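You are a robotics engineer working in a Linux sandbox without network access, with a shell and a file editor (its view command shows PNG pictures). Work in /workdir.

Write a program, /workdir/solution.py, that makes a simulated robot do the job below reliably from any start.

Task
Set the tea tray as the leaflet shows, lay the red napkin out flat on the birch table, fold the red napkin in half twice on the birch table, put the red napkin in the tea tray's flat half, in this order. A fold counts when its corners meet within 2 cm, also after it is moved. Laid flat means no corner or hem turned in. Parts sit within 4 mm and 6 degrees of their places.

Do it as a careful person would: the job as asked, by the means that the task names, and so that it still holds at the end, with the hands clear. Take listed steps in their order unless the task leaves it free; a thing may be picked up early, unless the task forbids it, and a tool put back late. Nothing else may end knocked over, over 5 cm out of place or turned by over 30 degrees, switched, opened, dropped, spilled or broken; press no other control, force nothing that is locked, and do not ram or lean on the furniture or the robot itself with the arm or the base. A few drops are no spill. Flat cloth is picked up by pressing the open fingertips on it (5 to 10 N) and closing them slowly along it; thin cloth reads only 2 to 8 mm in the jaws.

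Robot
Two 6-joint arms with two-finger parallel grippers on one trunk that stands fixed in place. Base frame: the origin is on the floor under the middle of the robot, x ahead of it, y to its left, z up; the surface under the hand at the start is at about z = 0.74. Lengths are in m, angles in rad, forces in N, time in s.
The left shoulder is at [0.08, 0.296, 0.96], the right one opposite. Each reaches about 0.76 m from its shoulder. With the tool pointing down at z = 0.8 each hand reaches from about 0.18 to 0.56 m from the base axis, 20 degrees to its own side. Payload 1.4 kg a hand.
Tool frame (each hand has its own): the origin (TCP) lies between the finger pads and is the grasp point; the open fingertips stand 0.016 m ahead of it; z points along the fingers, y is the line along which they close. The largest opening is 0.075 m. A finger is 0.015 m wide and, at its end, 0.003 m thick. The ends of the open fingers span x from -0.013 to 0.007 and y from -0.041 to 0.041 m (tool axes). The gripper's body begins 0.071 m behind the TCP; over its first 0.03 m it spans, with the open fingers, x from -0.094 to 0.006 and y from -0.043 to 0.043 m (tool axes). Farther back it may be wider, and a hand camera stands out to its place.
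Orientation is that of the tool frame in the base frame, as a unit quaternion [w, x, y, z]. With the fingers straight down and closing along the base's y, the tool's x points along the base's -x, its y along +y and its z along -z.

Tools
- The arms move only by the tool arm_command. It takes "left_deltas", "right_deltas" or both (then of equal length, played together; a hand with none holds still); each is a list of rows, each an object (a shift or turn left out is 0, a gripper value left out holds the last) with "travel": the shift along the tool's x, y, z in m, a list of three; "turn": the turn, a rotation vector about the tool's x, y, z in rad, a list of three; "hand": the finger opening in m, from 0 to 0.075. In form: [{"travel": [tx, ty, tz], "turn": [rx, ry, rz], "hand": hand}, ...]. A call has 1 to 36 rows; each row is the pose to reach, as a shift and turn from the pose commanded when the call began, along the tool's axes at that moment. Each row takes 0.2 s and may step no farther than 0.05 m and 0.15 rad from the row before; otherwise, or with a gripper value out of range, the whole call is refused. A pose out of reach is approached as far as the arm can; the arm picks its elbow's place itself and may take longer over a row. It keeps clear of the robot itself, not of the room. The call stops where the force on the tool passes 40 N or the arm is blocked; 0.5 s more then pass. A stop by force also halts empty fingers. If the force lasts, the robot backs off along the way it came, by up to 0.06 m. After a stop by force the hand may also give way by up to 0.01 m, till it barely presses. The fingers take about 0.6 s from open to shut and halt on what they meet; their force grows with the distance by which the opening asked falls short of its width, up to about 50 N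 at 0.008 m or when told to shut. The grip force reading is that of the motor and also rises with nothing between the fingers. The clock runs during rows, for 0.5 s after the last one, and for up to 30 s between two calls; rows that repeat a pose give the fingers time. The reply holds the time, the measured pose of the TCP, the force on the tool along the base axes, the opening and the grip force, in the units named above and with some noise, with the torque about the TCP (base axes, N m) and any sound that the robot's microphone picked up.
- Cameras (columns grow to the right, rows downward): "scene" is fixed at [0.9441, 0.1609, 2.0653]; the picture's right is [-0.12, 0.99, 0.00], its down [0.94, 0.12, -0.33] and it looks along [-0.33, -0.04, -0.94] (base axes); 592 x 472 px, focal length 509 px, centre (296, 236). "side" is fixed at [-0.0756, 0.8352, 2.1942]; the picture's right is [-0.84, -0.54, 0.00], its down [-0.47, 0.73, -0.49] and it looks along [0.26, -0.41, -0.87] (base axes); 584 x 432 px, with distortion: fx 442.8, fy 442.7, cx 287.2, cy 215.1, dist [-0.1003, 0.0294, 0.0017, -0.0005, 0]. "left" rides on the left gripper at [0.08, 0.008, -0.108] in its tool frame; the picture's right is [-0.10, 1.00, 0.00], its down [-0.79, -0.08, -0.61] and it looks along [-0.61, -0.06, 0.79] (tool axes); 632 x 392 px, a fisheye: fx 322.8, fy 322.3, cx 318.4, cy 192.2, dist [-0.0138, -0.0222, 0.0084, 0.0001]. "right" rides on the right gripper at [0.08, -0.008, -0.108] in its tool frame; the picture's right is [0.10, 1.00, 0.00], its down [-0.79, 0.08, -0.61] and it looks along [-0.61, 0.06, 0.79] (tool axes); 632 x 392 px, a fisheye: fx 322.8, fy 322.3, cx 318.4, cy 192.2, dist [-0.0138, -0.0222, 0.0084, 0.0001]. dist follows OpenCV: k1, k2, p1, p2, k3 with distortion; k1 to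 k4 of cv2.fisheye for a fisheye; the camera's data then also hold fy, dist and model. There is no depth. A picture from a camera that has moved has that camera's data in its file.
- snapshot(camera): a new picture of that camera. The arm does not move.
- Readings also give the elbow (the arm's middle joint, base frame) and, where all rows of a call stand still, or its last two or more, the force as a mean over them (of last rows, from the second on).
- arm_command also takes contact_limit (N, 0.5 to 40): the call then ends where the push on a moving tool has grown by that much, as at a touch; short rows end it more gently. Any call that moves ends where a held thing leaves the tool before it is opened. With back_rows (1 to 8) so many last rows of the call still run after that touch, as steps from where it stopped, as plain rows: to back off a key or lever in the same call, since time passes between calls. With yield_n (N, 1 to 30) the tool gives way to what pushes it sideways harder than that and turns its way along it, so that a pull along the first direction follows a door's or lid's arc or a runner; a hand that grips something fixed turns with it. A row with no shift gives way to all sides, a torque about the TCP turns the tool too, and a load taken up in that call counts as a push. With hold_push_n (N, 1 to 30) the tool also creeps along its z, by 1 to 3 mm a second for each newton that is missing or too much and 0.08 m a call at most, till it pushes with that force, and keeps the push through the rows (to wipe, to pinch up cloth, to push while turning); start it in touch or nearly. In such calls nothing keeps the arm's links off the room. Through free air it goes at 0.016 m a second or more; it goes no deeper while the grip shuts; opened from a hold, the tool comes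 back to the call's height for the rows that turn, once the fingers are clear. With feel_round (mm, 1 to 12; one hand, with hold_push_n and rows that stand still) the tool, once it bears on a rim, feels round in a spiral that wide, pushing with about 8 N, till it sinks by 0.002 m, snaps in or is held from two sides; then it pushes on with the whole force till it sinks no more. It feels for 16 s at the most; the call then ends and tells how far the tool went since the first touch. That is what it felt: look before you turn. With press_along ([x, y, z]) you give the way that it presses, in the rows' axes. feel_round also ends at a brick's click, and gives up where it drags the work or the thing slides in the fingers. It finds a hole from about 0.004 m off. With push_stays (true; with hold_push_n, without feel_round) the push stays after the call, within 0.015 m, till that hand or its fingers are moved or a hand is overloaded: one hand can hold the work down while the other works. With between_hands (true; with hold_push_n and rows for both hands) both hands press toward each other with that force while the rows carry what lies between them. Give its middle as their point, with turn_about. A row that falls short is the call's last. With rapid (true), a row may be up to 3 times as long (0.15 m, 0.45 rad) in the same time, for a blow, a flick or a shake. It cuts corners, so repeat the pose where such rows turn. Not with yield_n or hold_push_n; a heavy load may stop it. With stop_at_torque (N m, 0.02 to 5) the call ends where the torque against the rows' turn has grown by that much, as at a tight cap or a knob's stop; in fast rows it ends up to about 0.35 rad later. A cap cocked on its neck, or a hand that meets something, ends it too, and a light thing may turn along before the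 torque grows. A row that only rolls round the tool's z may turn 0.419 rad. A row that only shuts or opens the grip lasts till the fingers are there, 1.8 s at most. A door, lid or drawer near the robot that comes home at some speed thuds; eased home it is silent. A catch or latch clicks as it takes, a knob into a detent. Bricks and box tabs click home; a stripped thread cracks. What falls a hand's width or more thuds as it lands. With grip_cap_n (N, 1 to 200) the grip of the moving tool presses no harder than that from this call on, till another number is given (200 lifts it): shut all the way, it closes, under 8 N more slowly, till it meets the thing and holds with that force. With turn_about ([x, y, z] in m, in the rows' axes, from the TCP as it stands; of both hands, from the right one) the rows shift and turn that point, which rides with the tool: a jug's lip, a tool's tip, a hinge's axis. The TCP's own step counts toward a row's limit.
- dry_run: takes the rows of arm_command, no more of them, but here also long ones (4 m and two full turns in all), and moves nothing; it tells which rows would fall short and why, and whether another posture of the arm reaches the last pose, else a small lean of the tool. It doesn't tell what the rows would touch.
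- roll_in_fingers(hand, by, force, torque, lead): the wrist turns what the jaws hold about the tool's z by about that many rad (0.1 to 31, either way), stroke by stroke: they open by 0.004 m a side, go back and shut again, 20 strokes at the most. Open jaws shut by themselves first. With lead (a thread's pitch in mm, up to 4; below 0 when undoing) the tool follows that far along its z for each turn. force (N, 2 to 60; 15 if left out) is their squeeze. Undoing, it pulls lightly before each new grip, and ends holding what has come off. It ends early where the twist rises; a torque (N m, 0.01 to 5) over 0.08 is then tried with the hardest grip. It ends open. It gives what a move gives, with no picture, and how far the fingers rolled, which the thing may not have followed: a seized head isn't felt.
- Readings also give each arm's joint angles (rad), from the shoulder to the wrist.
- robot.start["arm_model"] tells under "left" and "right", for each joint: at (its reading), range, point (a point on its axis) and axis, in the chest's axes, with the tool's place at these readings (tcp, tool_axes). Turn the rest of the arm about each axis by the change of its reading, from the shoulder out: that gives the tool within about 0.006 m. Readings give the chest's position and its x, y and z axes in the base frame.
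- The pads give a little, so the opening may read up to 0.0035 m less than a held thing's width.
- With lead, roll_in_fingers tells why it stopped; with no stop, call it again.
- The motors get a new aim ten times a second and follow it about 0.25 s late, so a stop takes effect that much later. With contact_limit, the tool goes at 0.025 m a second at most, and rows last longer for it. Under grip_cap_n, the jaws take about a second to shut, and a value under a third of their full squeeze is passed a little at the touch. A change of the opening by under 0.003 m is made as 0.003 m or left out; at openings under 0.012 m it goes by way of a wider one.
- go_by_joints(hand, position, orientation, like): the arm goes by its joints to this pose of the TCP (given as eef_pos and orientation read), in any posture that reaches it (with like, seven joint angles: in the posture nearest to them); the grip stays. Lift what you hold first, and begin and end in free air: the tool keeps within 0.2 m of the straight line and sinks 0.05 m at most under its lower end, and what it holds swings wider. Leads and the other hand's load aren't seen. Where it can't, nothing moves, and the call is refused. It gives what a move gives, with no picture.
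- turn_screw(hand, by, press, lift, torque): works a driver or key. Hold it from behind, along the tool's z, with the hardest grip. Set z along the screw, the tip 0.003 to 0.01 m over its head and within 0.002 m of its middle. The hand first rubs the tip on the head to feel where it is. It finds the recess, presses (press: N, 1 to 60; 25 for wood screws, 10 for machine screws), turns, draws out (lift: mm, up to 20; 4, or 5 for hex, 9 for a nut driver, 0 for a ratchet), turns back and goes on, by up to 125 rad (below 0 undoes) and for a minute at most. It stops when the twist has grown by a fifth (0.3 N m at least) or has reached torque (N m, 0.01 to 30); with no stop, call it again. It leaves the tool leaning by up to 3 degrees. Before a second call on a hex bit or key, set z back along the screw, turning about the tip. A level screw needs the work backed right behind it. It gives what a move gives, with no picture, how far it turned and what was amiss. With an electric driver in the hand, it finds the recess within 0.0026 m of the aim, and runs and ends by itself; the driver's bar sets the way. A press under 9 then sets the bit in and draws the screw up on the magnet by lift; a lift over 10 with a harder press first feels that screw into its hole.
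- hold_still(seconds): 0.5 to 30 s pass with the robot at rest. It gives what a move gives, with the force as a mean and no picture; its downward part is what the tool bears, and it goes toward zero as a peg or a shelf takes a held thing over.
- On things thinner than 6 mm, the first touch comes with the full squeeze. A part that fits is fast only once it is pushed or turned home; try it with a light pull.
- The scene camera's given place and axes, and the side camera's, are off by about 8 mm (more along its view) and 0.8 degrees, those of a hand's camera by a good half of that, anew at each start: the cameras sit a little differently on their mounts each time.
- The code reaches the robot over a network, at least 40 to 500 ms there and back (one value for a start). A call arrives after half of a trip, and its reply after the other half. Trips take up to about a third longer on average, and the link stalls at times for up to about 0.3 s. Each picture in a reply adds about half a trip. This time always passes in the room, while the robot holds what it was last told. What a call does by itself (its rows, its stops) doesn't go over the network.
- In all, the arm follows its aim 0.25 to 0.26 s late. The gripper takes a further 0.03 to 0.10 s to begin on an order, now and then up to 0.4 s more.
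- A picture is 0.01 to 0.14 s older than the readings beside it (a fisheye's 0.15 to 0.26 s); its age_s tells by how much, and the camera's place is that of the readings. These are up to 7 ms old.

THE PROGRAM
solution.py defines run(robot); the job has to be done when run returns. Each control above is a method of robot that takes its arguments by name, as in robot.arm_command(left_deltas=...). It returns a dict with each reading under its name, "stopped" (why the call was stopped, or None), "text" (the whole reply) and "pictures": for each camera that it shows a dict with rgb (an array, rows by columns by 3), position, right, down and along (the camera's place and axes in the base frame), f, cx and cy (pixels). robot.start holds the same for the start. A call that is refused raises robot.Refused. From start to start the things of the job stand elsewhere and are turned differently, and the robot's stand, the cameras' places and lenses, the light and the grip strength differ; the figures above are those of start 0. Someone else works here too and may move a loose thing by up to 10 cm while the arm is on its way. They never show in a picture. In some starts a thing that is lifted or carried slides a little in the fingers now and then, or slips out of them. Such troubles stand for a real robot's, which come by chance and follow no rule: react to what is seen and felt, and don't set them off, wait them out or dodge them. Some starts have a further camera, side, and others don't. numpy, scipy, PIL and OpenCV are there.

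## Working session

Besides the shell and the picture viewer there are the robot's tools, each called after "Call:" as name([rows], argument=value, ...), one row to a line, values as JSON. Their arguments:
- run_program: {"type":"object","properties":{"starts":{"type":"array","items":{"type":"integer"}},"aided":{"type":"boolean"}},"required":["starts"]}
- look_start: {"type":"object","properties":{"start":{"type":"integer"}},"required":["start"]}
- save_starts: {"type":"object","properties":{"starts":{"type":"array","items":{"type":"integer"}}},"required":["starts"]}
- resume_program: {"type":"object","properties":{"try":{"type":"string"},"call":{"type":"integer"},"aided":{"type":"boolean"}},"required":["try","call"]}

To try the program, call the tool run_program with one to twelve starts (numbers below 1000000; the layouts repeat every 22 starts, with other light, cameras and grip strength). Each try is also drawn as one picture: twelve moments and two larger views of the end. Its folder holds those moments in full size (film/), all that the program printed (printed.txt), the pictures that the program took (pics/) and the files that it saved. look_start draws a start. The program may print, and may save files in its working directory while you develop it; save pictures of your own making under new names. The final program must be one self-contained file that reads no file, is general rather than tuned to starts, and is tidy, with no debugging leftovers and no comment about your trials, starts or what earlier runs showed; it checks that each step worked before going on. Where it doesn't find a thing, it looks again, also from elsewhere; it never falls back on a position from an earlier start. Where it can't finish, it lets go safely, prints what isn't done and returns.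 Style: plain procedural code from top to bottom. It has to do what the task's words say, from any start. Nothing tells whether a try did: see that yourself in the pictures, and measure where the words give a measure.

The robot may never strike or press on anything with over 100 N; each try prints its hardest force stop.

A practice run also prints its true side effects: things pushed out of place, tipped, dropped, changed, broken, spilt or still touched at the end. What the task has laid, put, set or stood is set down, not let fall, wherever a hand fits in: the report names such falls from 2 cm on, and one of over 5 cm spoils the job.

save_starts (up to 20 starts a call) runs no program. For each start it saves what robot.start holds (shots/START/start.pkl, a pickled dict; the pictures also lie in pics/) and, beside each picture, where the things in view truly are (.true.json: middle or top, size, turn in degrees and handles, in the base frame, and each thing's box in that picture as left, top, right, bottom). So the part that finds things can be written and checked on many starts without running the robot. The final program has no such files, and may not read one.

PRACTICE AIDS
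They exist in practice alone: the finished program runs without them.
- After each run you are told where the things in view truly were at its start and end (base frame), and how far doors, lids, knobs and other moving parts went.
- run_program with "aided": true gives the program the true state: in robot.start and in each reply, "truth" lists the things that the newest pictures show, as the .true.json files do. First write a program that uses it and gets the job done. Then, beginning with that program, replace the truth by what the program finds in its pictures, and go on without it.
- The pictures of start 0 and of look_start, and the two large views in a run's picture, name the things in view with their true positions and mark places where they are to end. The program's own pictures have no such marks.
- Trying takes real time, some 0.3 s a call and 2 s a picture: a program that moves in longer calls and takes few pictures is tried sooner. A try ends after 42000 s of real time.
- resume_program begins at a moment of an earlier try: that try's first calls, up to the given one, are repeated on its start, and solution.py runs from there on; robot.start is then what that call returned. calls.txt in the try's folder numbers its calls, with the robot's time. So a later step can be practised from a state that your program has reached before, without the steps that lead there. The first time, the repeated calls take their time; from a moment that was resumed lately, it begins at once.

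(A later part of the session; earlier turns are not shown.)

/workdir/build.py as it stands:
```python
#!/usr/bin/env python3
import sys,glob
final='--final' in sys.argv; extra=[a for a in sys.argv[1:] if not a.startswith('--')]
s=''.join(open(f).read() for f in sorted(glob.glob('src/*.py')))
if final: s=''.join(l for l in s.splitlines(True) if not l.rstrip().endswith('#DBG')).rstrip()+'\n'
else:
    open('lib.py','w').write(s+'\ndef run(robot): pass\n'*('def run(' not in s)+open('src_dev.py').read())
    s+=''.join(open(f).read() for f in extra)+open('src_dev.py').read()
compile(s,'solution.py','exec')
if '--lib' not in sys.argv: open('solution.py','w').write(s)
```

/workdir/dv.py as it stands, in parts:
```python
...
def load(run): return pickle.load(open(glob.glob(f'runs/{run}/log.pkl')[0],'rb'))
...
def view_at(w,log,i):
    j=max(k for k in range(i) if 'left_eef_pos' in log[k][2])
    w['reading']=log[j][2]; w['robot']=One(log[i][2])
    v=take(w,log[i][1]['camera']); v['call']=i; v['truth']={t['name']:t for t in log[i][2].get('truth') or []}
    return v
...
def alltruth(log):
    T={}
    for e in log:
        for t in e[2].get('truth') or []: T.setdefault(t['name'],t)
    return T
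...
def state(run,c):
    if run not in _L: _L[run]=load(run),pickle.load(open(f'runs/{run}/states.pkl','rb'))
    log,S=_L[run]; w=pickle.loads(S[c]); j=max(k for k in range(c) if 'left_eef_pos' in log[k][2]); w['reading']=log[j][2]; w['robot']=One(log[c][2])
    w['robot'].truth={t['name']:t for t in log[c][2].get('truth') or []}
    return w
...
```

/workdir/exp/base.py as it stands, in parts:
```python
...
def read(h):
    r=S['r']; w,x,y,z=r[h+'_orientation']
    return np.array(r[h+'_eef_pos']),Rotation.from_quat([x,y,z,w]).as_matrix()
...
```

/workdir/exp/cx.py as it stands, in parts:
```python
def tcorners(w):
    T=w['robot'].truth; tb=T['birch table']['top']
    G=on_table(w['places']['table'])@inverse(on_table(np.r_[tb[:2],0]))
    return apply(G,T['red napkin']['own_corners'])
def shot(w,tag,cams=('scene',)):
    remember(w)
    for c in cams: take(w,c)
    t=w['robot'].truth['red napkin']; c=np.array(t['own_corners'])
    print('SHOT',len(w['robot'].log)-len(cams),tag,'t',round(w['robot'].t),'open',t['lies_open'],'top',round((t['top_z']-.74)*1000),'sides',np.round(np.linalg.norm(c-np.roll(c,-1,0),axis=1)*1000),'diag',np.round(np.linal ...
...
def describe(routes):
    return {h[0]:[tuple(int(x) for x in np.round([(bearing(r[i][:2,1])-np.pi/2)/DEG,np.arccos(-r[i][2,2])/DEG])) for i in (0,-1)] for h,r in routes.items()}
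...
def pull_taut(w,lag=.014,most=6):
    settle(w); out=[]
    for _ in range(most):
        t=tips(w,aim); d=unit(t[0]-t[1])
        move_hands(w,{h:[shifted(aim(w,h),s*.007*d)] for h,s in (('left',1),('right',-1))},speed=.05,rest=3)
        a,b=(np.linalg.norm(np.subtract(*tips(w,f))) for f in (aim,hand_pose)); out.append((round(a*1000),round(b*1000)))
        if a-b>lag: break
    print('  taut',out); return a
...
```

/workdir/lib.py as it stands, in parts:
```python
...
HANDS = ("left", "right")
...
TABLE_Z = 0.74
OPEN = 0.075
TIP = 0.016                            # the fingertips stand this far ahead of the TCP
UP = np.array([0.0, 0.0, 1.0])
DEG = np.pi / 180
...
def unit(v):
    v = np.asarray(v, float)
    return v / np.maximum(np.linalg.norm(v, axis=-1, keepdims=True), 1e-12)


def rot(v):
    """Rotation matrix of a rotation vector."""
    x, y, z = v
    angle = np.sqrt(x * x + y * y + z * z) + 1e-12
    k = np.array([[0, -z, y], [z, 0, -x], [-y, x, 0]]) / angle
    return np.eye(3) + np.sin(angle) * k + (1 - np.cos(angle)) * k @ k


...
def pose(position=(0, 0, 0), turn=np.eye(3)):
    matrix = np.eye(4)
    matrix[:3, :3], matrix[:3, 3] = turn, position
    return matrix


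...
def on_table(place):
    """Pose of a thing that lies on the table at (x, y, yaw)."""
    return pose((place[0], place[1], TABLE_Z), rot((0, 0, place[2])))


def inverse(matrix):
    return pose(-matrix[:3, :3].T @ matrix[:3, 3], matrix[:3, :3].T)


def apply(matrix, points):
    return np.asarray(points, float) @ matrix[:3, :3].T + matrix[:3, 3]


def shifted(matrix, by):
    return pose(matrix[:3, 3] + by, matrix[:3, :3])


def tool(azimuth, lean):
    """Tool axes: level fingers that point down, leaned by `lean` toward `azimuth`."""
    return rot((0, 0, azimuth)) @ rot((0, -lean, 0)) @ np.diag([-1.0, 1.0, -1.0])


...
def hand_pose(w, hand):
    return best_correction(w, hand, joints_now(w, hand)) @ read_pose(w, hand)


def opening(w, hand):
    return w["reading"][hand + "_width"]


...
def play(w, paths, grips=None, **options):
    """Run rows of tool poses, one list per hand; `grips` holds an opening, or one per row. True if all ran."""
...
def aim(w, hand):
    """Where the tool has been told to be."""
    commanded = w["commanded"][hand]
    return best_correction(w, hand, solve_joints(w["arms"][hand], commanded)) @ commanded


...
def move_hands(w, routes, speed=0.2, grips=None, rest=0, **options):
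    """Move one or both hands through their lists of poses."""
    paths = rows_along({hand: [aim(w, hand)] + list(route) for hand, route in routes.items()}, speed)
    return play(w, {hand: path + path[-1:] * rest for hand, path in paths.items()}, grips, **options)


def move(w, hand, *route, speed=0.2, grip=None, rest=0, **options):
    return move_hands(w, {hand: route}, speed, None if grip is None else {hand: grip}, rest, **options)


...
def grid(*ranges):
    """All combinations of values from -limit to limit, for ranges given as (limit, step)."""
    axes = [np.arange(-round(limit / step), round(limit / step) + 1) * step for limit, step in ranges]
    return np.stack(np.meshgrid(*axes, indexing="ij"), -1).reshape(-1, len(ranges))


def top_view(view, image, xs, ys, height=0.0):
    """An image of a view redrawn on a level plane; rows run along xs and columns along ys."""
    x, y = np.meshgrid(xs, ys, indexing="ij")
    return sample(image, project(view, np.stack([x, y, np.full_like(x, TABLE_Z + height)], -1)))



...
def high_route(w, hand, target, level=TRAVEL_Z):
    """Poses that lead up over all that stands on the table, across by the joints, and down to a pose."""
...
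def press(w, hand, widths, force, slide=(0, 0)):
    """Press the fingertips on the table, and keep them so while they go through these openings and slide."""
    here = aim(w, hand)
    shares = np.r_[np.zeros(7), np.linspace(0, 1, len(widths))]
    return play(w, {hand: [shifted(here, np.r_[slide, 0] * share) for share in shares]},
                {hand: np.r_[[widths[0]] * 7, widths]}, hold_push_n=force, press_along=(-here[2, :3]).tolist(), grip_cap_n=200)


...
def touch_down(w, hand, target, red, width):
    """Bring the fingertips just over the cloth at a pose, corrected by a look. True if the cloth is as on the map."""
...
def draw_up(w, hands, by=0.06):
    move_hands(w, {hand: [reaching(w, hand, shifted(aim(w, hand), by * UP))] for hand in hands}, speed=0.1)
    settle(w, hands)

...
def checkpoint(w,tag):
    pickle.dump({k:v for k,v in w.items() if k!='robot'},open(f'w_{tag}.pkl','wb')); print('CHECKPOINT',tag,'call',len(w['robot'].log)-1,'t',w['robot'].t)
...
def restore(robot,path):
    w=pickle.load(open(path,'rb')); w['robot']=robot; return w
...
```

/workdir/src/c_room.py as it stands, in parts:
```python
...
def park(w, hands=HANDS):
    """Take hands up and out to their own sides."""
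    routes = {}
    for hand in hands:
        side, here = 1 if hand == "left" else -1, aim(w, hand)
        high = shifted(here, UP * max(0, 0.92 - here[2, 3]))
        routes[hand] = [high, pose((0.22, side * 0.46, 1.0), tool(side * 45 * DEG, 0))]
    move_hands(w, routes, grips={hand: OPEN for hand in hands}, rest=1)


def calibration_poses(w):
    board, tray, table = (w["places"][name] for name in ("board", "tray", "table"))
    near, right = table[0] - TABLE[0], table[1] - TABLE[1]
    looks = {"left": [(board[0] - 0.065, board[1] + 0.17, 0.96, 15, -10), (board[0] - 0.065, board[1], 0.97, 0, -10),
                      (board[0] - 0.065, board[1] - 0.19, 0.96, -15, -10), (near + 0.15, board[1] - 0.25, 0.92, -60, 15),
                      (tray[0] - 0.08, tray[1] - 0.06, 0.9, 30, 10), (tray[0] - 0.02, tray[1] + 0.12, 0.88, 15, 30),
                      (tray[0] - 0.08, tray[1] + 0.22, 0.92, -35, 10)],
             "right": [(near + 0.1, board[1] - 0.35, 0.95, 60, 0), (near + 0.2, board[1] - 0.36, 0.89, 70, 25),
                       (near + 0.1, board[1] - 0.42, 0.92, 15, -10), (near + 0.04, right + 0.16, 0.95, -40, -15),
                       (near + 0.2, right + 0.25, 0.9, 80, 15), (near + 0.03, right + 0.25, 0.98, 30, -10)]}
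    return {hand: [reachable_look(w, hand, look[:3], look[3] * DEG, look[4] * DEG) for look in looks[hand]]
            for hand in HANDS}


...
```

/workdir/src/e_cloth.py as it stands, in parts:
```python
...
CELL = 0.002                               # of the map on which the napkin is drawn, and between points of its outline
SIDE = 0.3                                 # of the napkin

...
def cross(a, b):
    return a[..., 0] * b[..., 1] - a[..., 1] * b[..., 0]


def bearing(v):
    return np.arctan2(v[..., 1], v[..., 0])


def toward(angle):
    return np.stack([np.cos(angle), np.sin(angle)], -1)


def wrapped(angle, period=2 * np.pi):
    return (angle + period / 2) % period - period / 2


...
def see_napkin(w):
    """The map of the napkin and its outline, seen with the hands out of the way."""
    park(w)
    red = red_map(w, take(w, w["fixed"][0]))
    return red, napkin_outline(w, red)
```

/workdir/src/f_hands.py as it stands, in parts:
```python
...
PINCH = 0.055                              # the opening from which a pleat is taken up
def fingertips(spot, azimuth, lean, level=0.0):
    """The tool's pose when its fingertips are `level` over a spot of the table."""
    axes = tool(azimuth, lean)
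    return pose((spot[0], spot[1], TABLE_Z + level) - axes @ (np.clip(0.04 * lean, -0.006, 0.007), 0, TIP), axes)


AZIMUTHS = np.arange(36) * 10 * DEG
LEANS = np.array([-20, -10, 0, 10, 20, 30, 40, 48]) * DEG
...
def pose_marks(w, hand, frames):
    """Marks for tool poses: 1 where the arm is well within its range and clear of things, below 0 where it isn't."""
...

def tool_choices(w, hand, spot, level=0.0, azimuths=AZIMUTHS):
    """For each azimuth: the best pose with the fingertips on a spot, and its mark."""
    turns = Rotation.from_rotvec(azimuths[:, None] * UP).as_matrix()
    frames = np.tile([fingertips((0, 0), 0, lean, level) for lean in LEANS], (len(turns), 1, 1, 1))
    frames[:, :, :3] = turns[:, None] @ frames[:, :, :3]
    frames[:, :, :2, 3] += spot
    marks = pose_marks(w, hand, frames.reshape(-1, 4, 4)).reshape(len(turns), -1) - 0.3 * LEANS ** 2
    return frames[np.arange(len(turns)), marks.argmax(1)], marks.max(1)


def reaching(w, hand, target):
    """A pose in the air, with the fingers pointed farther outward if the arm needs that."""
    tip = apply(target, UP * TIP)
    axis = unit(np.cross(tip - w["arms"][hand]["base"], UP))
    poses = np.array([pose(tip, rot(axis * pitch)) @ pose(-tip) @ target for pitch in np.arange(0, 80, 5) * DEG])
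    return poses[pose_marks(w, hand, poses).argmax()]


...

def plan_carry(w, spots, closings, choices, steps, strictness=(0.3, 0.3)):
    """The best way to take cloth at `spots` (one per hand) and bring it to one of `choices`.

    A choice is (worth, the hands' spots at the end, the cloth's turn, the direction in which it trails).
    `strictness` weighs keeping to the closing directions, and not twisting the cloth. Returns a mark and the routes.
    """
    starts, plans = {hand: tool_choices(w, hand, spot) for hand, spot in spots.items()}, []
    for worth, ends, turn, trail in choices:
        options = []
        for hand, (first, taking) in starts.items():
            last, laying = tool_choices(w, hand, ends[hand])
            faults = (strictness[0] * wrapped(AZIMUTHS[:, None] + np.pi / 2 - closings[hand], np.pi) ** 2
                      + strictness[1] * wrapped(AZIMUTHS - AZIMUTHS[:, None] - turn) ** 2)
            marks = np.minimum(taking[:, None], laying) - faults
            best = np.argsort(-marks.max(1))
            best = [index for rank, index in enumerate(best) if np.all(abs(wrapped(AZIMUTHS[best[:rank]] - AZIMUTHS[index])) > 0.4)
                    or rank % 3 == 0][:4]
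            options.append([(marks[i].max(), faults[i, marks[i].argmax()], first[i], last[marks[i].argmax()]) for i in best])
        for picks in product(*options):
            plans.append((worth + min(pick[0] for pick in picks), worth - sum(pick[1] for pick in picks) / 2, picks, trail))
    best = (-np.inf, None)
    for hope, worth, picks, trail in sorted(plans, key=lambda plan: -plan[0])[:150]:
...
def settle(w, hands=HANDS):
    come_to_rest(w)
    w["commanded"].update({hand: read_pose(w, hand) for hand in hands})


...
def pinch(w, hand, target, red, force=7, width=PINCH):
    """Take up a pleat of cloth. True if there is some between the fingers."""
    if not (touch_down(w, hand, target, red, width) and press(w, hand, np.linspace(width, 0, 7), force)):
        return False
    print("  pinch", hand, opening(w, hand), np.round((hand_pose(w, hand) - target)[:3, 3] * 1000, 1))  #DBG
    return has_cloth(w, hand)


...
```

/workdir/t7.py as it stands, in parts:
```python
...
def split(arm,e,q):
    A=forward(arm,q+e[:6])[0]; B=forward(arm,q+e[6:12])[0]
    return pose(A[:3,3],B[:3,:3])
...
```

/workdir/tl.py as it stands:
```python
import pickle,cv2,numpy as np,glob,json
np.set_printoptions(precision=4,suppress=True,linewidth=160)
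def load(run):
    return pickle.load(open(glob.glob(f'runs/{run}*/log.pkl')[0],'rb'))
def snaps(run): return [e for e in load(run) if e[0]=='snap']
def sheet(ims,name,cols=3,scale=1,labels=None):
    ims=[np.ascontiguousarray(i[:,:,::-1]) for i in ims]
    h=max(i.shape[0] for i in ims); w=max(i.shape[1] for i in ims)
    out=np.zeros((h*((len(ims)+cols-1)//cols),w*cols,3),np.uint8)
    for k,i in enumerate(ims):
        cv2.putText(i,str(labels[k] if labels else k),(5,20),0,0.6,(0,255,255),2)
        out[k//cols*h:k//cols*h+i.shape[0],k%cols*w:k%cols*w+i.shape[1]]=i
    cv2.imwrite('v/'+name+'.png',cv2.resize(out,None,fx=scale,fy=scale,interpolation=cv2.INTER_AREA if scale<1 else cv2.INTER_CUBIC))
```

```bash
cd /workdir
python3 - <<'E'
s=open('src/c_room.py').read()
a=s.index("    routes = {}\n    for hand in hands:"); b=s.index("def calibration_poses")
s=s[:a]+'''    rests = {hand: pose((0.22, side * 0.46, 1.0), tool(side * 45 * DEG, 0)) for hand, side in zip(HANDS, (1, -1))}
    for _ in range(3):
        routes = {hand: high_route(w, hand, rests[hand], 0.92) for hand in hands}
        if move_hands(w, routes, grips={hand: OPEN for hand in hands}, rest=1):
            break


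'''+s[b:]
open('src/c_room.py','w').write(s)
s=open('src/f_hands.py').read()
a=s.index("def tool_choices"); b=s.index("def reaching")
s=s[:a]+'''def tool_choices(w, hand, spot, closing=0.0, level=0.0, roll=(0, 0, 0)):
    """For each turn of the fingers from a closing direction: the best pose with their tips on a spot, and its mark."""
    turns = rot(roll) @ Rotation.from_rotvec((closing + np.pi / 2 + AZIMUTHS)[:, None] * UP).as_matrix()
    frames = np.tile([fingertips((0, 0), 0, lean, -TABLE_Z) for lean in LEANS], (len(turns), 1, 1, 1))
    frames[:, :, :3] = turns[:, None] @ frames[:, :, :3]
    frames[:, :, :3, 3] += np.r_[spot, TABLE_Z + level]
    marks = pose_marks(w, hand, frames.reshape(-1, 4, 4)).reshape(len(turns), -1) - 0.3 * LEANS ** 2
    return frames[np.arange(len(turns)), marks.argmax(1)], marks.max(1)


'''+s[b:]
s=s.replace("steps, strictness=(0.3, 0.3)):","steps, strictness, level=0.0, tip_over=0.0):")
s=s.replace("{hand: tool_choices(w, hand, spot) for hand, spot in spots.items()}","{hand: tool_choices(w, hand, spots[hand], closings[hand]) for hand in spots}")
a=s.index("            last, laying = tool_choices"); b=s.index("            marks = np.minimum(taking")
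s=s[:a]+'''            roll = tip_over * np.cross(np.r_[trail, 0], UP)
            last, laying = tool_choices(w, hand, ends[hand], closings[hand] + turn, level, roll)
            faults = (strictness[0] * wrapped(AZIMUTHS[:, None], np.pi) ** 2
                      + strictness[1] * wrapped(AZIMUTHS - AZIMUTHS[:, None]) ** 2)
'''+s[b:]
s=s.replace("SIDE = 0.3 ","SIDE = 0.305 ")
open('src/f_hands.py','w').write(s)
s=open('src/e_cloth.py').read()
s=s.replace("SIDE = 0.3                                 #","SIDE = 0.305                               #")
open('src/e_cloth.py','w').write(s)
E
grep CHECK runs/017_start99/dbg.txt runs/017_start121/dbg.txt
cat >> exp/cx.py <<'E'
def resumed(robot,path):
    w=restore(robot,path); w['reading']=robot.hold_still(seconds=.5); settle(w); return w
def hang_steps(L): return [(.1,0,.3*L),(.5,.3*L,.8*L),(1,L,L),(1,.75*L,.7*L),(1,.5*L,.45*L),(1,.25*L,.2*L),(1,0,0)]
def gaps(w):
    c=tcorners(w); return {f'{i}{j}':int(np.linalg.norm(c[i]-c[j])*1000) for i in range(4) for j in range(i)}
def mid_fold(w,red,spots,closing,choices,L,tip=45*DEG,force=7,width=PINCH,lag=.008):
    m,R=plan_carry(w,spots,{h:closing for h in spots},choices,hang_steps(L),(30,30),.008,tip)
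    print('plan',round(m,2),R and describe(R))
    if not R: return False
    ok=all(pinch(w,h,R[h][0],red,force,width) for h in sorted(R,reverse=True))
    shot(w,'pinched',('scene',)+tuple(R))
    if ok:
        move_hands(w,{h:R[h][1:4] for h in R},speed=.1,rest=3); e=np.zeros(3)
        if len(R)>1:
            d=unit(R['left'][-1][:3,3]-R['right'][-1][:3,3]); e=d*(pull_taut(w,lag)-np.linalg.norm(apply(R['left'][-1],UP*TIP)-apply(R['right'][-1],UP*TIP)))/2
        shot(w,'hang',('scene',)+tuple(R))
        move_hands(w,{h:[shifted(p,e*(1 if h=='left' else -1)) for p in R[h][4:]] for h in R},speed=.08,rest=2)
        shot(w,'laid',('scene',)+tuple(R))
    play(w,{h:[aim(w,h)]*2 for h in R},{h:.02 for h in R})
    move_hands(w,{h:[aim(w,h)@pose((0,0,-.05))] for h in R},speed=.06); settle(w)
    shot(w,'free',tuple(R)); return ok
E
cat > exp/c5.py <<'E'
def run(robot):
    w=resumed(robot,'/workdir/runs/017_start99/w_flat1.pkl')
    red,o=see_napkin(w); shot(w,'flat'); c=tcorners(w)[:,:2]
    l,r=(c[0]+c[3])/2,(c[1]+c[2])/2; d=unit(l-r); fw=np.array([d[1],-d[0]]); sp={'left':l-.018*d,'right':r+.018*d}
    tb=w['places']['table']; ch=[]
    for du,dv,yaw in grid((.03,.03),(.02,.02),(20*DEG,10*DEG)):
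        F=on_table(tb)@pose((-.4+.1+du,-.27+dv,0),rot((0,0,yaw)))
        ch.append((-.1*abs(yaw)-abs(du),{h:apply(F,(0,s*.125,0))[:2] for h,s in (('left',1),('right',-1))},wrapped(bearing(F[:2,0])-bearing(fw)),F[:2,0]))
    mid_fold(w,red,sp,bearing(fw),ch,.15)
    red,o=see_napkin(w); shot(w,'fold1'); print(gaps(w)); checkpoint(w,'fold1')
    (cx,cy),(a,b),ang=cv2.minAreaRect(np.float32(o)); print('rect',cx,cy,a,b,ang); ang=wrapped((ang+(90 if b>a else 0))*DEG-np.pi/2,np.pi)+np.pi/2
    d=toward(ang); mid=np.array([cx,cy]); ch=[(0,{'left':mid+.08*d},0,-d)]
    mid_fold(w,red,{'left':mid},ang,ch,.15)
    red,o=see_napkin(w); shot(w,'fold2'); print(gaps(w)); checkpoint(w,'fold2')
E
./build.py exp/cx.py exp/c5.py
```

```text
runs/017_start99/dbg.txt:CHECKPOINT cal call 31 t 63.7
runs/017_start99/dbg.txt:CHECKPOINT flat0 call 71 t 149.6
runs/017_start99/dbg.txt:CHECKPOINT flat1 call 108 t 229.2
runs/017_start99/dbg.txt:CHECKPOINT flat2 call 133 t 285.8
runs/017_start99/dbg.txt:CHECKPOINT flat3 call 157 t 338.9
runs/017_start99/dbg.txt:CHECKPOINT stroked call 218 t 448.8
runs/017_start121/dbg.txt:CHECKPOINT cal call 31 t 55.7
runs/017_start121/dbg.txt:CHECKPOINT flat0 call 72 t 135.2
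runs/017_start121/dbg.txt:CHECKPOINT flat1 call 89 t 166.4
runs/017_start121/dbg.txt:CHECKPOINT flat2 call 132 t 248.4
runs/017_start121/dbg.txt:CHECKPOINT flat3 call 135 t 253.1
runs/017_start121/dbg.txt:CHECKPOINT stroked call 182 t 324.3
```

Call:
resume_program(try="runs/017_start99", call=108, aided=true)

```text
start 99: the program ran to its end; ended at 362 s after 73 calls; force stops 0; side effects: none; picture: runs/018_start99/film.png
truly, at the start (base frame, m): wooden tea tray middle [0.612, 0.294, 0.751], turned -97.0 degrees; tea cup middle [0.397, 0.529, 0.784], turned -122.0 degrees; mint tea tin middle [0.415, 0.234, 0.778], turned -90.0 degrees; sugar pot middle [0.365, 0.141, 0.768], turned -120.0 degrees; tea infuser middle [0.385, 0.414, 0.775], turned -2.0 degrees; cup lid middle [0.425, 0.322, 0.763], turned 83.0 degrees; sugar pot lid middle [0.361, 0.062, 0.753], turned 37.0 degrees; red napkin middle [0.515, -0.267, 0.757], its own corners [[0.525, -0.186, 0.763], [0.566, -0.271, 0.741], [0.558, -0.402, 0.741], [0.401, -0.204, 0.741]], 37% lying open; birch table top [0.73, 0.12, 0.74], turned -90.0 degrees; tea tray's flat half top [0.603, 0.218, 0.745], turned -97.0 degrees; drying board middle [0.415, 0.29, 0.744], turned -90.0 degrees
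truly, at the end (base frame, m): wooden tea tray middle [0.612, 0.294, 0.751], turned -97.0 degrees; tea cup middle [0.397, 0.529, 0.784], turned -122.0 degrees; mint tea tin middle [0.415, 0.234, 0.778], turned -90.0 degrees; sugar pot middle [0.365, 0.141, 0.768], turned -120.0 degrees; tea infuser middle [0.385, 0.414, 0.775], turned -2.0 degrees; cup lid middle [0.425, 0.322, 0.763], turned 83.0 degrees; sugar pot lid middle [0.361, 0.062, 0.753], turned 37.0 degrees; red napkin middle [0.478, -0.159, 0.753], its own corners [[0.537, -0.233, 0.741], [0.475, -0.235, 0.755], [0.427, -0.277, 0.744], [0.513, -0.131, 0.741]], 30% lying open; birch table top [0.73, 0.12, 0.74], turned -90.0 degrees; tea tray's flat half top [0.603, 0.218, 0.745], turned -97.0 degrees; moisture meter middle [0.35, -0.667, 0.91], turned 90.0 degrees; copper watering jug middle [0.138, -0.731, 0.962], turned -70.0 degrees; drying board middle [0.415, 0.29, 0.744], turned -90.0 degrees; soaking bowl middle [-0.07, -0.68, 0.928], turned 90.0 degrees
```

```bash
cd /workdir && grep -v -e sunk -e '  look' runs/018_start99/dbg.txt | cut -c1-170; python3 cs.py 018 all scene,left,right 7 .85
```

```text
SHOT 5 flat t 234 open 0.99 top 10 sides [303. 297. 303. 315.] diag [428. 433.] z [ 1. 10.  1.  2.] w 0.0751 0.0748
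plan 0.63 {'l': [(-73, 20), (-111, 45)], 'r': [(-73, 0), (-111, 46)]}
  cloth shift right [ 2. -2.] 1.0
  pinch right 0.0019 [ 2.9  0.5 -0.8]
  cloth shift left [-0. -6.] 0.98
  pinch left 0.0022 [ 0.6 -7.5 -5.2]
SHOT 24 pinched t 280 open 0.83 top 21 sides [311. 235. 307. 268.] diag [399. 398.] z [ 1. 10.  1.  2.] w 0.0022 0.0019
  taut [(258, 259), (272, 271), (286, 277)]
SHOT 32 hang t 291 open 0.12 top 156 sides [302.  29. 306.  16.] diag [301. 307.] z [21. 27. 14.  7.] w 0.0022 0.0019
SHOT 36 laid t 297 open 0.45 top 24 sides [306.  16. 309.  35.] diag [301. 312.] z [ 1. 11.  1.  1.] w 0.0022 0.0019
  !! 40 301.1 ['right hand out of reach, approached as far as the arm can: row 4 (row 4: joint 3 at its end (1 is at the shoulder); short by 0.011 m and 0.0 rad)']
SHOT 43 free t 304 open 0.48 top 21 sides [301.  16. 303.  36.] diag [296. 307.] z [ 1. 11.  1.  1.] w 0.0203 0.02
SHOT 47 fold1 t 311 open 0.48 top 21 sides [301.  16. 303.  36.] diag [296. 307.] z [ 1. 11.  1.  1.] w 0.0751 0.0751
{'10': 301, '20': 296, '21': 16, '30': 36, '31': 306, '32': 303}
CHECKPOINT fold1 call 47 t 311.4
rect 0.4791373610496521 -0.17619776725769043 0.3133435547351837 0.15404626727104187 65.59239959716797
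plan 0.6 {'l': [(-24, 48), (-24, 52)]}
  cloth shift left [ 4. -0.] 0.76
  pinch left 0.0019 [16.5 -8.6 -4.2]
SHOT 58 pinched t 339 open 0.43 top 35 sides [254.  17. 288.  59.] diag [256. 283.] z [ 1. 11.  3.  1.] w 0.0019 0.0751
SHOT 61 hang t 344 open 0.19 top 146 sides [ 73.  49. 167. 117.] diag [117. 124.] z [14.  6.  4.  1.] w 0.0019 0.0751
SHOT 64 laid t 349 open 0.28 top 40 sides [ 64.  63. 168. 102.] diag [117. 111.] z [ 1. 15.  4.  0.] w 0.0022 0.0751
SHOT 70 free t 355 open 0.3 top 42 sides [ 64.  65. 169. 105.] diag [119. 112.] z [ 1. 15.  4.  1.] w 0.02 0.0751
SHOT 73 fold2 t 361 open 0.3 top 42 sides [ 64.  65. 169. 105.] diag [119. 112.] z [ 1. 15.  4.  1.] w 0.0751 0.0751
{'10': 63, '20': 118, '21': 64, '30': 104, '31': 111, '32': 169}
CHECKPOINT fold2 call 73 t 361.2
```

View /workdir/v/a.png

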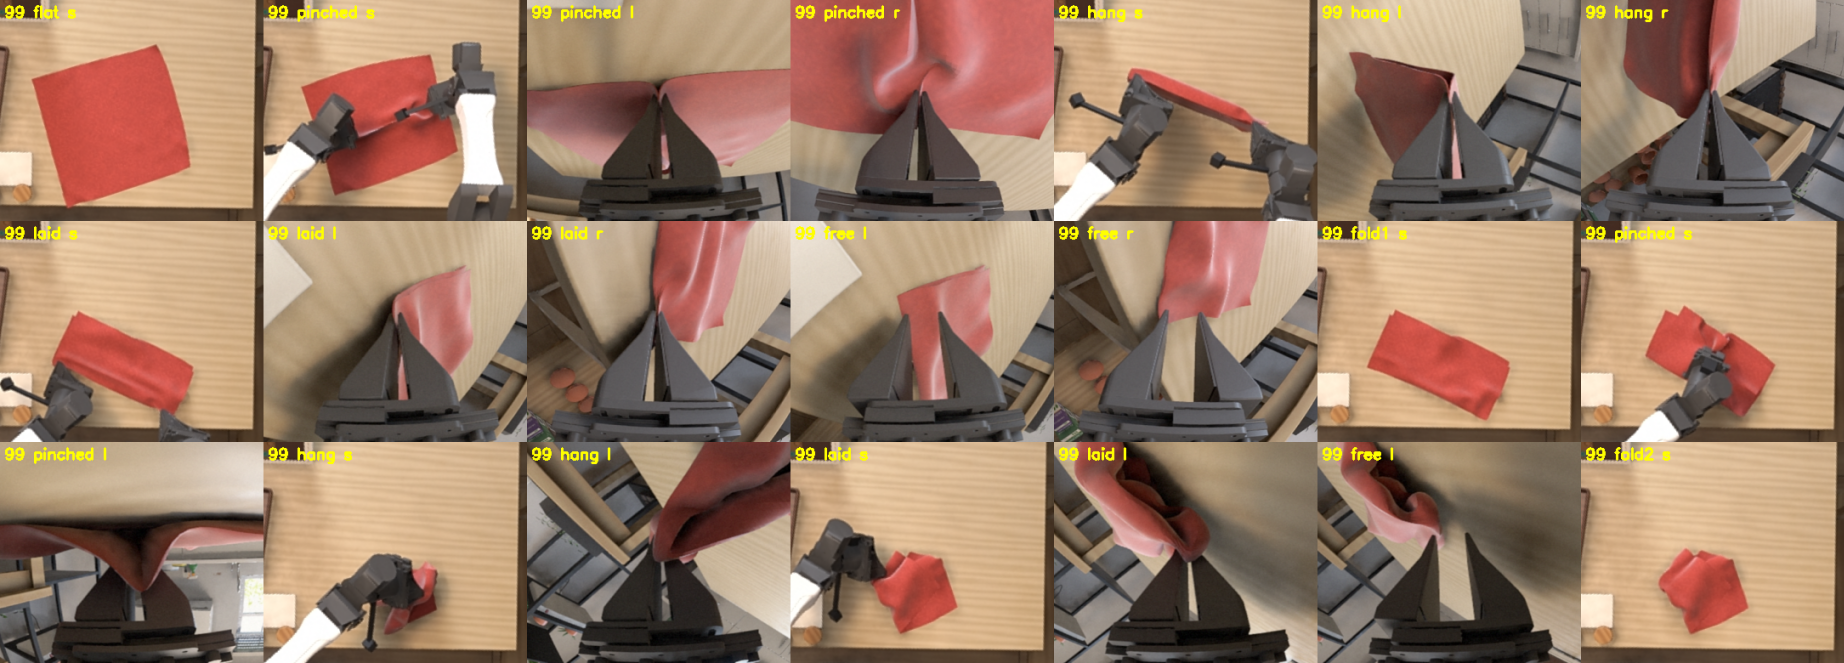

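```bash
cd /workdir
cat >> exp/cx.py <<'E'
def test_pinch(w,h,spot,closing,force=7,width=PINCH,tilt=0,slide=0,tag='try'):
    red,o=see_napkin(w)
    F,m=tool_choices(w,h,spot,closing); i=0 if m[0]>m[18] else 18; t=F[i]; c=np.r_[toward(closing),0]
    t=pose(t[:3,3],rot(np.cross(UP,c)*tilt)@t[:3,:3])
    ok=touch_down(w,h,t,red,width) and press(w,h,np.linspace(width,0,7),force,slide*c[:2]); o0=opening(w,h)
    settle(w); move(w,h,shifted(aim(w,h),.05*UP),speed=.05,rest=3)
    print('PINCH',tag,'lean',round(np.arccos(-t[2,2])/DEG),'F',force,'open',o0,opening(w,h)); shot(w,tag,(h,'scene'))
    move(w,h,shifted(aim(w,h),-.042*UP),speed=.05); press(w,h,np.linspace(0,width,5),4,-slide*c[:2]); draw_up(w,[h])
def rect_frame(w):
    c=tcorners(w)[:,:2]; l,r=(c[0]+c[3])/2,(c[1]+c[2])/2; d=unit(l-r); fw=np.array([d[1],-d[0]])
    o=see_napkin(w)[1]; a,b=o@fw,o@d
    return lambda s,t,i=0,j=0:(np.interp(s,[0,1],[a.min(),a.max()])+i)*fw+(np.interp(t,[0,1],[b.min(),b.max()])+j)*d, bearing(fw)
E
cat > exp/c6.py <<'E'
def run(robot):
    w=resumed(robot,'/workdir/runs/018_start99/w_fold1.pkl')
    P,f=rect_frame(w); test_pinch(w,'right',P(0,.5,.012),f+90*DEG,7,tag='foldedge')
    P,f=rect_frame(w); test_pinch(w,'right',P(.5,0,0,.01),f-90*DEG,7,tilt=3*DEG,tag='across')
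    P,f=rect_frame(w); test_pinch(w,'right',P(1,.5,-.012),f+90*DEG,10,tag='hems')
    P,f=rect_frame(w); test_pinch(w,'right',P(.5,.7),f+90*DEG,15,.075,tag='mid15')
    P,f=rect_frame(w); test_pinch(w,'right',P(1,0,-.012,.012),f-45*DEG,10,tag='corner')
    see_napkin(w); shot(w,'end')
E
./build.py exp/cx.py exp/c6.py
```

```text
(no output)
```

Call:
resume_program(try="runs/018_start99", call=47, aided=true)

```text
start 99: the program ran to its end; ended at 304 s after 107 calls; force stops 0; side effects: none; picture: runs/019_start99/film.png
truly, at the start (base frame, m): wooden tea tray middle [0.612, 0.294, 0.751], turned -97.0 degrees; tea cup middle [0.397, 0.529, 0.784], turned -122.0 degrees; mint tea tin middle [0.415, 0.234, 0.778], turned -90.0 degrees; sugar pot middle [0.365, 0.141, 0.768], turned -120.0 degrees; tea infuser middle [0.385, 0.414, 0.775], turned -2.0 degrees; cup lid middle [0.425, 0.322, 0.763], turned 83.0 degrees; sugar pot lid middle [0.361, 0.062, 0.753], turned 37.0 degrees; red napkin middle [0.515, -0.267, 0.757], its own corners [[0.525, -0.186, 0.763], [0.566, -0.271, 0.741], [0.558, -0.402, 0.741], [0.401, -0.204, 0.741]], 37% lying open; birch table top [0.73, 0.12, 0.74], turned -90.0 degrees; tea tray's flat half top [0.603, 0.218, 0.745], turned -97.0 degrees; drying board middle [0.415, 0.29, 0.744], turned -90.0 degrees
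truly, at the end (base frame, m): wooden tea tray middle [0.612, 0.294, 0.751], turned -97.0 degrees; tea cup middle [0.397, 0.529, 0.784], turned -122.0 degrees; mint tea tin middle [0.415, 0.234, 0.778], turned -90.0 degrees; sugar pot middle [0.365, 0.141, 0.768], turned -120.0 degrees; tea infuser middle [0.385, 0.414, 0.775], turned -2.0 degrees; cup lid middle [0.425, 0.322, 0.763], turned 83.0 degrees; sugar pot lid middle [0.361, 0.062, 0.753], turned 37.0 degrees; red napkin middle [0.507, -0.256, 0.754], its own corners [[0.563, -0.113, 0.741], [0.571, -0.245, 0.741], [0.526, -0.412, 0.741], [0.39, -0.193, 0.741]], 41% lying open; birch table top [0.73, 0.12, 0.74], turned -90.0 degrees; tea tray's flat half top [0.603, 0.218, 0.745], turned -97.0 degrees; moisture meter middle [0.35, -0.667, 0.91], turned 90.0 degrees; copper watering jug middle [0.138, -0.731, 0.962], turned -70.0 degrees; drying board middle [0.415, 0.29, 0.744], turned -90.0 degrees; soaking bowl middle [-0.07, -0.68, 0.928], turned 90.0 degrees
```

```bash
cd /workdir && grep -v -e sunk -e '  look' runs/019_start99/dbg.txt | cut -c1-170; cat runs/019_start99/calls.txt | head -8; tail -5 runs/018_start99/calls.txt; head -5 runs/018_start99/calls.txt
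```

```text
  cloth shift right [-0. -2.] 0.97
PINCH foldedge lean 0 F 7 open 0.0019 0.0019
SHOT 18 foldedge t 133 open 0.35 top 60 sides [ 96. 147. 223. 150.] diag [229. 179.] z [23.  1.  1.  1.] w 0.0751 0.0019
  cloth shift right [ 4. -0.] 0.98
PINCH across lean 10 F 7 open 0.0 0.0
SHOT 40 across t 177 open 0.38 top 53 sides [ 95. 146. 244. 138.] diag [227. 183.] z [21.  1.  1.  1.] w 0.0751 0.0
  cloth shift right [24. 18.] 0.88
PINCH hems lean 20 F 10 open 0.0 0.0
SHOT 60 hems t 215 open 0.38 top 53 sides [107. 146. 244. 156.] diag [246. 183.] z [6. 1. 1. 1.] w 0.0751 0.0
  cloth shift right [ 4. -4.] 0.85
PINCH mid15 lean 0 F 15 open 0.0054 0.0054
SHOT 82 mid15 t 260 open 0.29 top 87 sides [ 99. 147. 213. 134.] diag [236. 157.] z [1. 1. 1. 1.] w 0.0751 0.0054
  !! 93 282.1 ["right hand out of reach, approached as far as the arm can: row 20 (row 20: the arm can't take that pose from this posture; short by 0.019 m and 0.035 rad)
  !! 94 283.4 ["right hand out of reach, approached as far as the arm can: row 2 (row 2: the arm can't take that pose from this posture; short by 0.011 m and 0.017 rad)"]
  !! 95 284.6 ["right hand out of reach, approached as far as the arm can: row 2 (row 2: the arm can't take that pose from this posture; short by 0.029 m and 0.035 rad)"]
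  !! 98 288.4 ["right hand out of reach, approached as far as the arm can: row 2 (row 2: the arm can't take that pose from this posture; short by 0.009 m and 0.0 rad)"]
PINCH corner lean 48 F 10 open 0.0548 0.0548
SHOT 99 corner t 288 open 0.41 top 57 sides [132. 173. 258. 191.] diag [301. 188.] z [1. 1. 1. 1.] w 0.0751 0.0548
SHOT 107 end t 303 open 0.41 top 57 sides [132. 173. 258. 191.] diag [301. 188.] z [1. 1. 1. 1.] w 0.0751 0.0751
1 3.3 s arm_command
2 3.6 s snapshot
3 4.0 s snapshot
4 10.5 s arm_command
5 10.8 s snapshot
6 13.3 s arm_command
7 13.6 s snapshot
8 16.1 s arm_command
177 355.4 s hold_still
178 355.6 s snapshot
179 361.2 s arm_command
180 361.5 s snapshot
181 362.0 s snapshot
1 3.3 s arm_command
2 3.6 s snapshot
3 4.0 s snapshot
4 10.5 s arm_command
5 10.8 s snapshot
```

```bash
cd /workdir && sed -n 153,157p runs/018_start99/calls.txt
```

```text
153 311.4 s arm_command
154 311.6 s snapshot
155 312.1 s snapshot
156 318.2 s arm_command
157 319.5 s hold_still
```

Call:
resume_program(try="runs/018_start99", call=155, aided=true)

```text
start 99: the program ran to its end; ended at 548 s after 116 calls; force stops 0; side effects: none; picture: runs/020_start99/film.png
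truly, at the start (base frame, m): wooden tea tray middle [0.612, 0.294, 0.751], turned -97.0 degrees; tea cup middle [0.397, 0.529, 0.784], turned -122.0 degrees; mint tea tin middle [0.415, 0.234, 0.778], turned -90.0 degrees; sugar pot middle [0.365, 0.141, 0.768], turned -120.0 degrees; tea infuser middle [0.385, 0.414, 0.775], turned -2.0 degrees; cup lid middle [0.425, 0.322, 0.763], turned 83.0 degrees; sugar pot lid middle [0.361, 0.062, 0.753], turned 37.0 degrees; red napkin middle [0.515, -0.267, 0.757], its own corners [[0.525, -0.186, 0.763], [0.566, -0.271, 0.741], [0.558, -0.402, 0.741], [0.401, -0.204, 0.741]], 37% lying open; birch table top [0.73, 0.12, 0.74], turned -90.0 degrees; tea tray's flat half top [0.603, 0.218, 0.745], turned -97.0 degrees; drying board middle [0.415, 0.29, 0.744], turned -90.0 degrees
truly, at the end (base frame, m): wooden tea tray middle [0.612, 0.294, 0.751], turned -97.0 degrees; tea cup middle [0.397, 0.529, 0.784], turned -122.0 degrees; mint tea tin middle [0.415, 0.234, 0.778], turned -90.0 degrees; sugar pot middle [0.365, 0.141, 0.768], turned -120.0 degrees; tea infuser middle [0.385, 0.414, 0.775], turned -2.0 degrees; cup lid middle [0.425, 0.322, 0.763], turned 83.0 degrees; sugar pot lid middle [0.361, 0.062, 0.753], turned 37.0 degrees; red napkin middle [0.468, -0.184, 0.744], its own corners [[0.593, -0.083, 0.742], [0.477, -0.336, 0.75], [0.474, -0.342, 0.745], [0.583, -0.122, 0.741]], 47% lying open; birch table top [0.73, 0.12, 0.74], turned -90.0 degrees; tea tray's flat half top [0.603, 0.218, 0.745], turned -97.0 degrees; moisture meter middle [0.35, -0.667, 0.91], turned 90.0 degrees; copper watering jug middle [0.138, -0.731, 0.962], turned -70.0 degrees; drying board middle [0.415, 0.29, 0.744],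 turned -90.0 degrees; soaking bowl middle [-0.07, -0.68, 0.928], turned 90.0 degrees; seed jar lid middle [0.01, -0.85, 0.984], turned 90.0 degrees
```

```bash
cd /workdir && grep -v -e sunk -e '  look' runs/020_start99/dbg.txt | cut -c1-170; python3 cs.py 020 all scene,right 6 .85
```

```text
  cloth shift right [ 2. -2.] 0.96
PINCH foldedge lean 0 F 7 open 0.0019 0.0019
SHOT 18 foldedge t 345 open 0.42 top 65 sides [284.  14. 295.  35.] diag [292. 287.] z [ 1. 11.  1.  1.] w 0.0751 0.0019
  cloth shift right [-0. -4.] 0.98
PINCH across lean 3 F 7 open 0.0024 0.0024
SHOT 40 across t 383 open 0.46 top 61 sides [300.  15. 298.  37.] diag [296. 301.] z [ 1. 54. 42.  1.] w 0.0751 0.0024
  cloth shift right [ 2. -2.] 0.96
PINCH hems lean 0 F 10 open 0.0084 0.0027
SHOT 63 hems t 428 open 0.43 top 58 sides [239.   9. 251.  37.] diag [245. 245.] z [1. 8. 1. 1.] w 0.0751 0.0027
  cloth shift right [ 2. -0.] 0.97
PINCH mid15 lean 0 F 15 open 0.0046 0.0024
SHOT 85 mid15 t 479 open 0.37 top 78 sides [210.  11. 200.  26.] diag [219. 192.] z [19.  9.  2.  3.] w 0.0751 0.0024
  cloth shift right [-0. -2.] 0.98
PINCH corner lean 0 F 10 open 0.0022 0.0022
SHOT 107 corner t 527 open 0.45 top 64 sides [274.  18. 238.  41.] diag [276. 236.] z [ 2. 64. 47.  1.] w 0.0751 0.0022
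SHOT 116 end t 547 open 0.47 top 27 sides [278.   8. 246.  40.] diag [285. 239.] z [ 2. 10.  5.  1.] w 0.0751 0.0751
```

View /workdir/v/a.png

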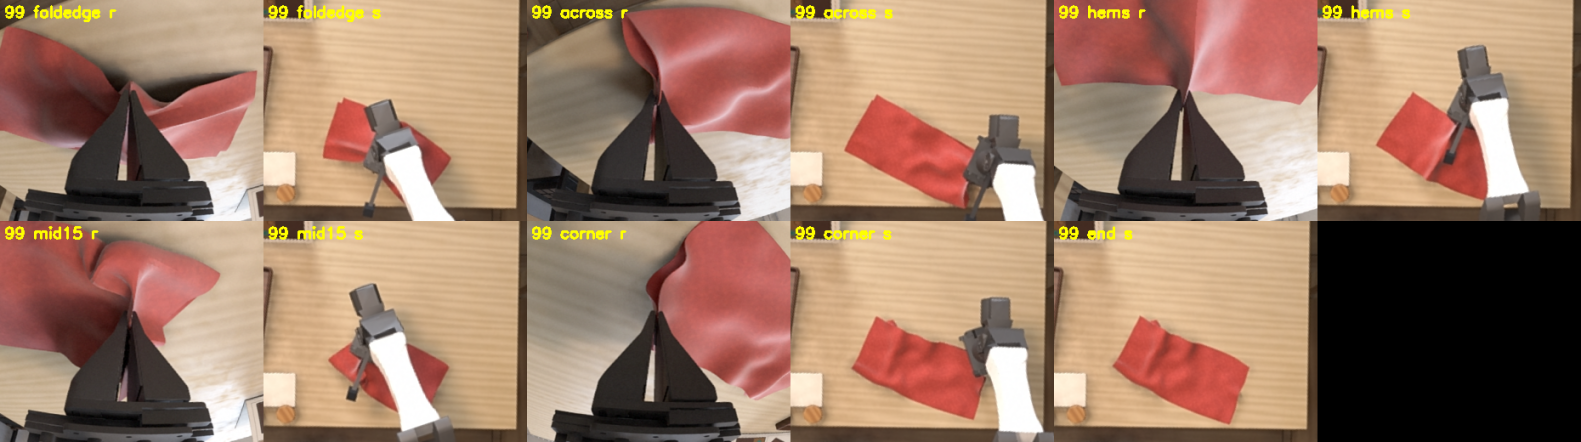

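```bash
cd /workdir && cat > t31.py <<'E'
from dv import *
import sys
run=sys.argv[1]; log=load(run); T=alltruth(load(sys.argv[2]) if len(sys.argv)>2 else log)
for l in open(f'runs/{run}/dbg.txt'):
    if l.startswith('SHOT'):
        c=int(l.split()[1]); w=state(run,c); t=[x for k in range(c,c+3) if k<len(log) for x in log[k][2].get('truth') or [] if x['name']=='red napkin']
        if not t: continue
        G=on_table(w['places']['table'])@inverse(on_table(np.r_[T['birch table']['top'][:2],0])); C=apply(G,t[0]['own_corners'])
        print(l.split()[2],np.round((C-(0,0,.74))*1000).astype(int).tolist(),*[np.round((apply(hand_pose(w,h),UP*TIP)-(0,0,.74))*1000).astype(int) for h in HANDS])
E
python3 t31.py 018_start99 | head -6; python3 - <<'E'
from dv import *
run='018_start99'; log=load(run); ims=[]
for c in (5,47):
    w=state(run,c); v=view_at(w,log,c); xs=np.arange(.72,.3,-.0007); ys=np.arange(.02,-.42,-.0007)
    im=np.clip(top_view(v,v['rgb'],xs,ys,.002),0,255).astype(np.uint8).copy(); T=alltruth(log)
    G=on_table(w['places']['table'])@inverse(on_table(np.r_[T['birch table']['top'][:2],0]))
    for k,p in enumerate(apply(G,v['truth']['red napkin']['own_corners'])):
        q=(int((ys[0]-p[1])/.0007),int((xs[0]-p[0])/.0007)); cv2.circle(im,q,4,(0,255,0),1); cv2.putText(im,str(k),q,0,.5,(0,0,255),1)
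    ims.append(im)
sheet(ims,'a',2,1)
E
```

```text
flat [[632, 42, 1], [710, -251, 10], [425, -332, 1], [329, -45, 2]] [220 460 244] [ 220 -460  244]
pinched [[613, 27, 1], [687, -275, 10], [462, -342, 1], [357, -53, 2]] [489 -33  -3] [ 566 -274   -1]
hang [[629, -64, 21], [529, -350, 27], [506, -339, 14], [624, -57, 7]] [619 -73 140] [ 521 -331  148]
laid [[607, -70, 1], [462, -339, 11], [474, -340, 1], [578, -49, 1]] [486 -23   6] [ 386 -274   12]
free [[610, -68, 1], [473, -336, 11], [486, -337, 1], [579, -48, 1]] [465  -8  30] [ 373 -277   28]
fold1 [[610, -68, 1], [473, -336, 11], [486, -337, 1], [579, -48, 1]] [214 461 243] [ 218 -460  244]
```

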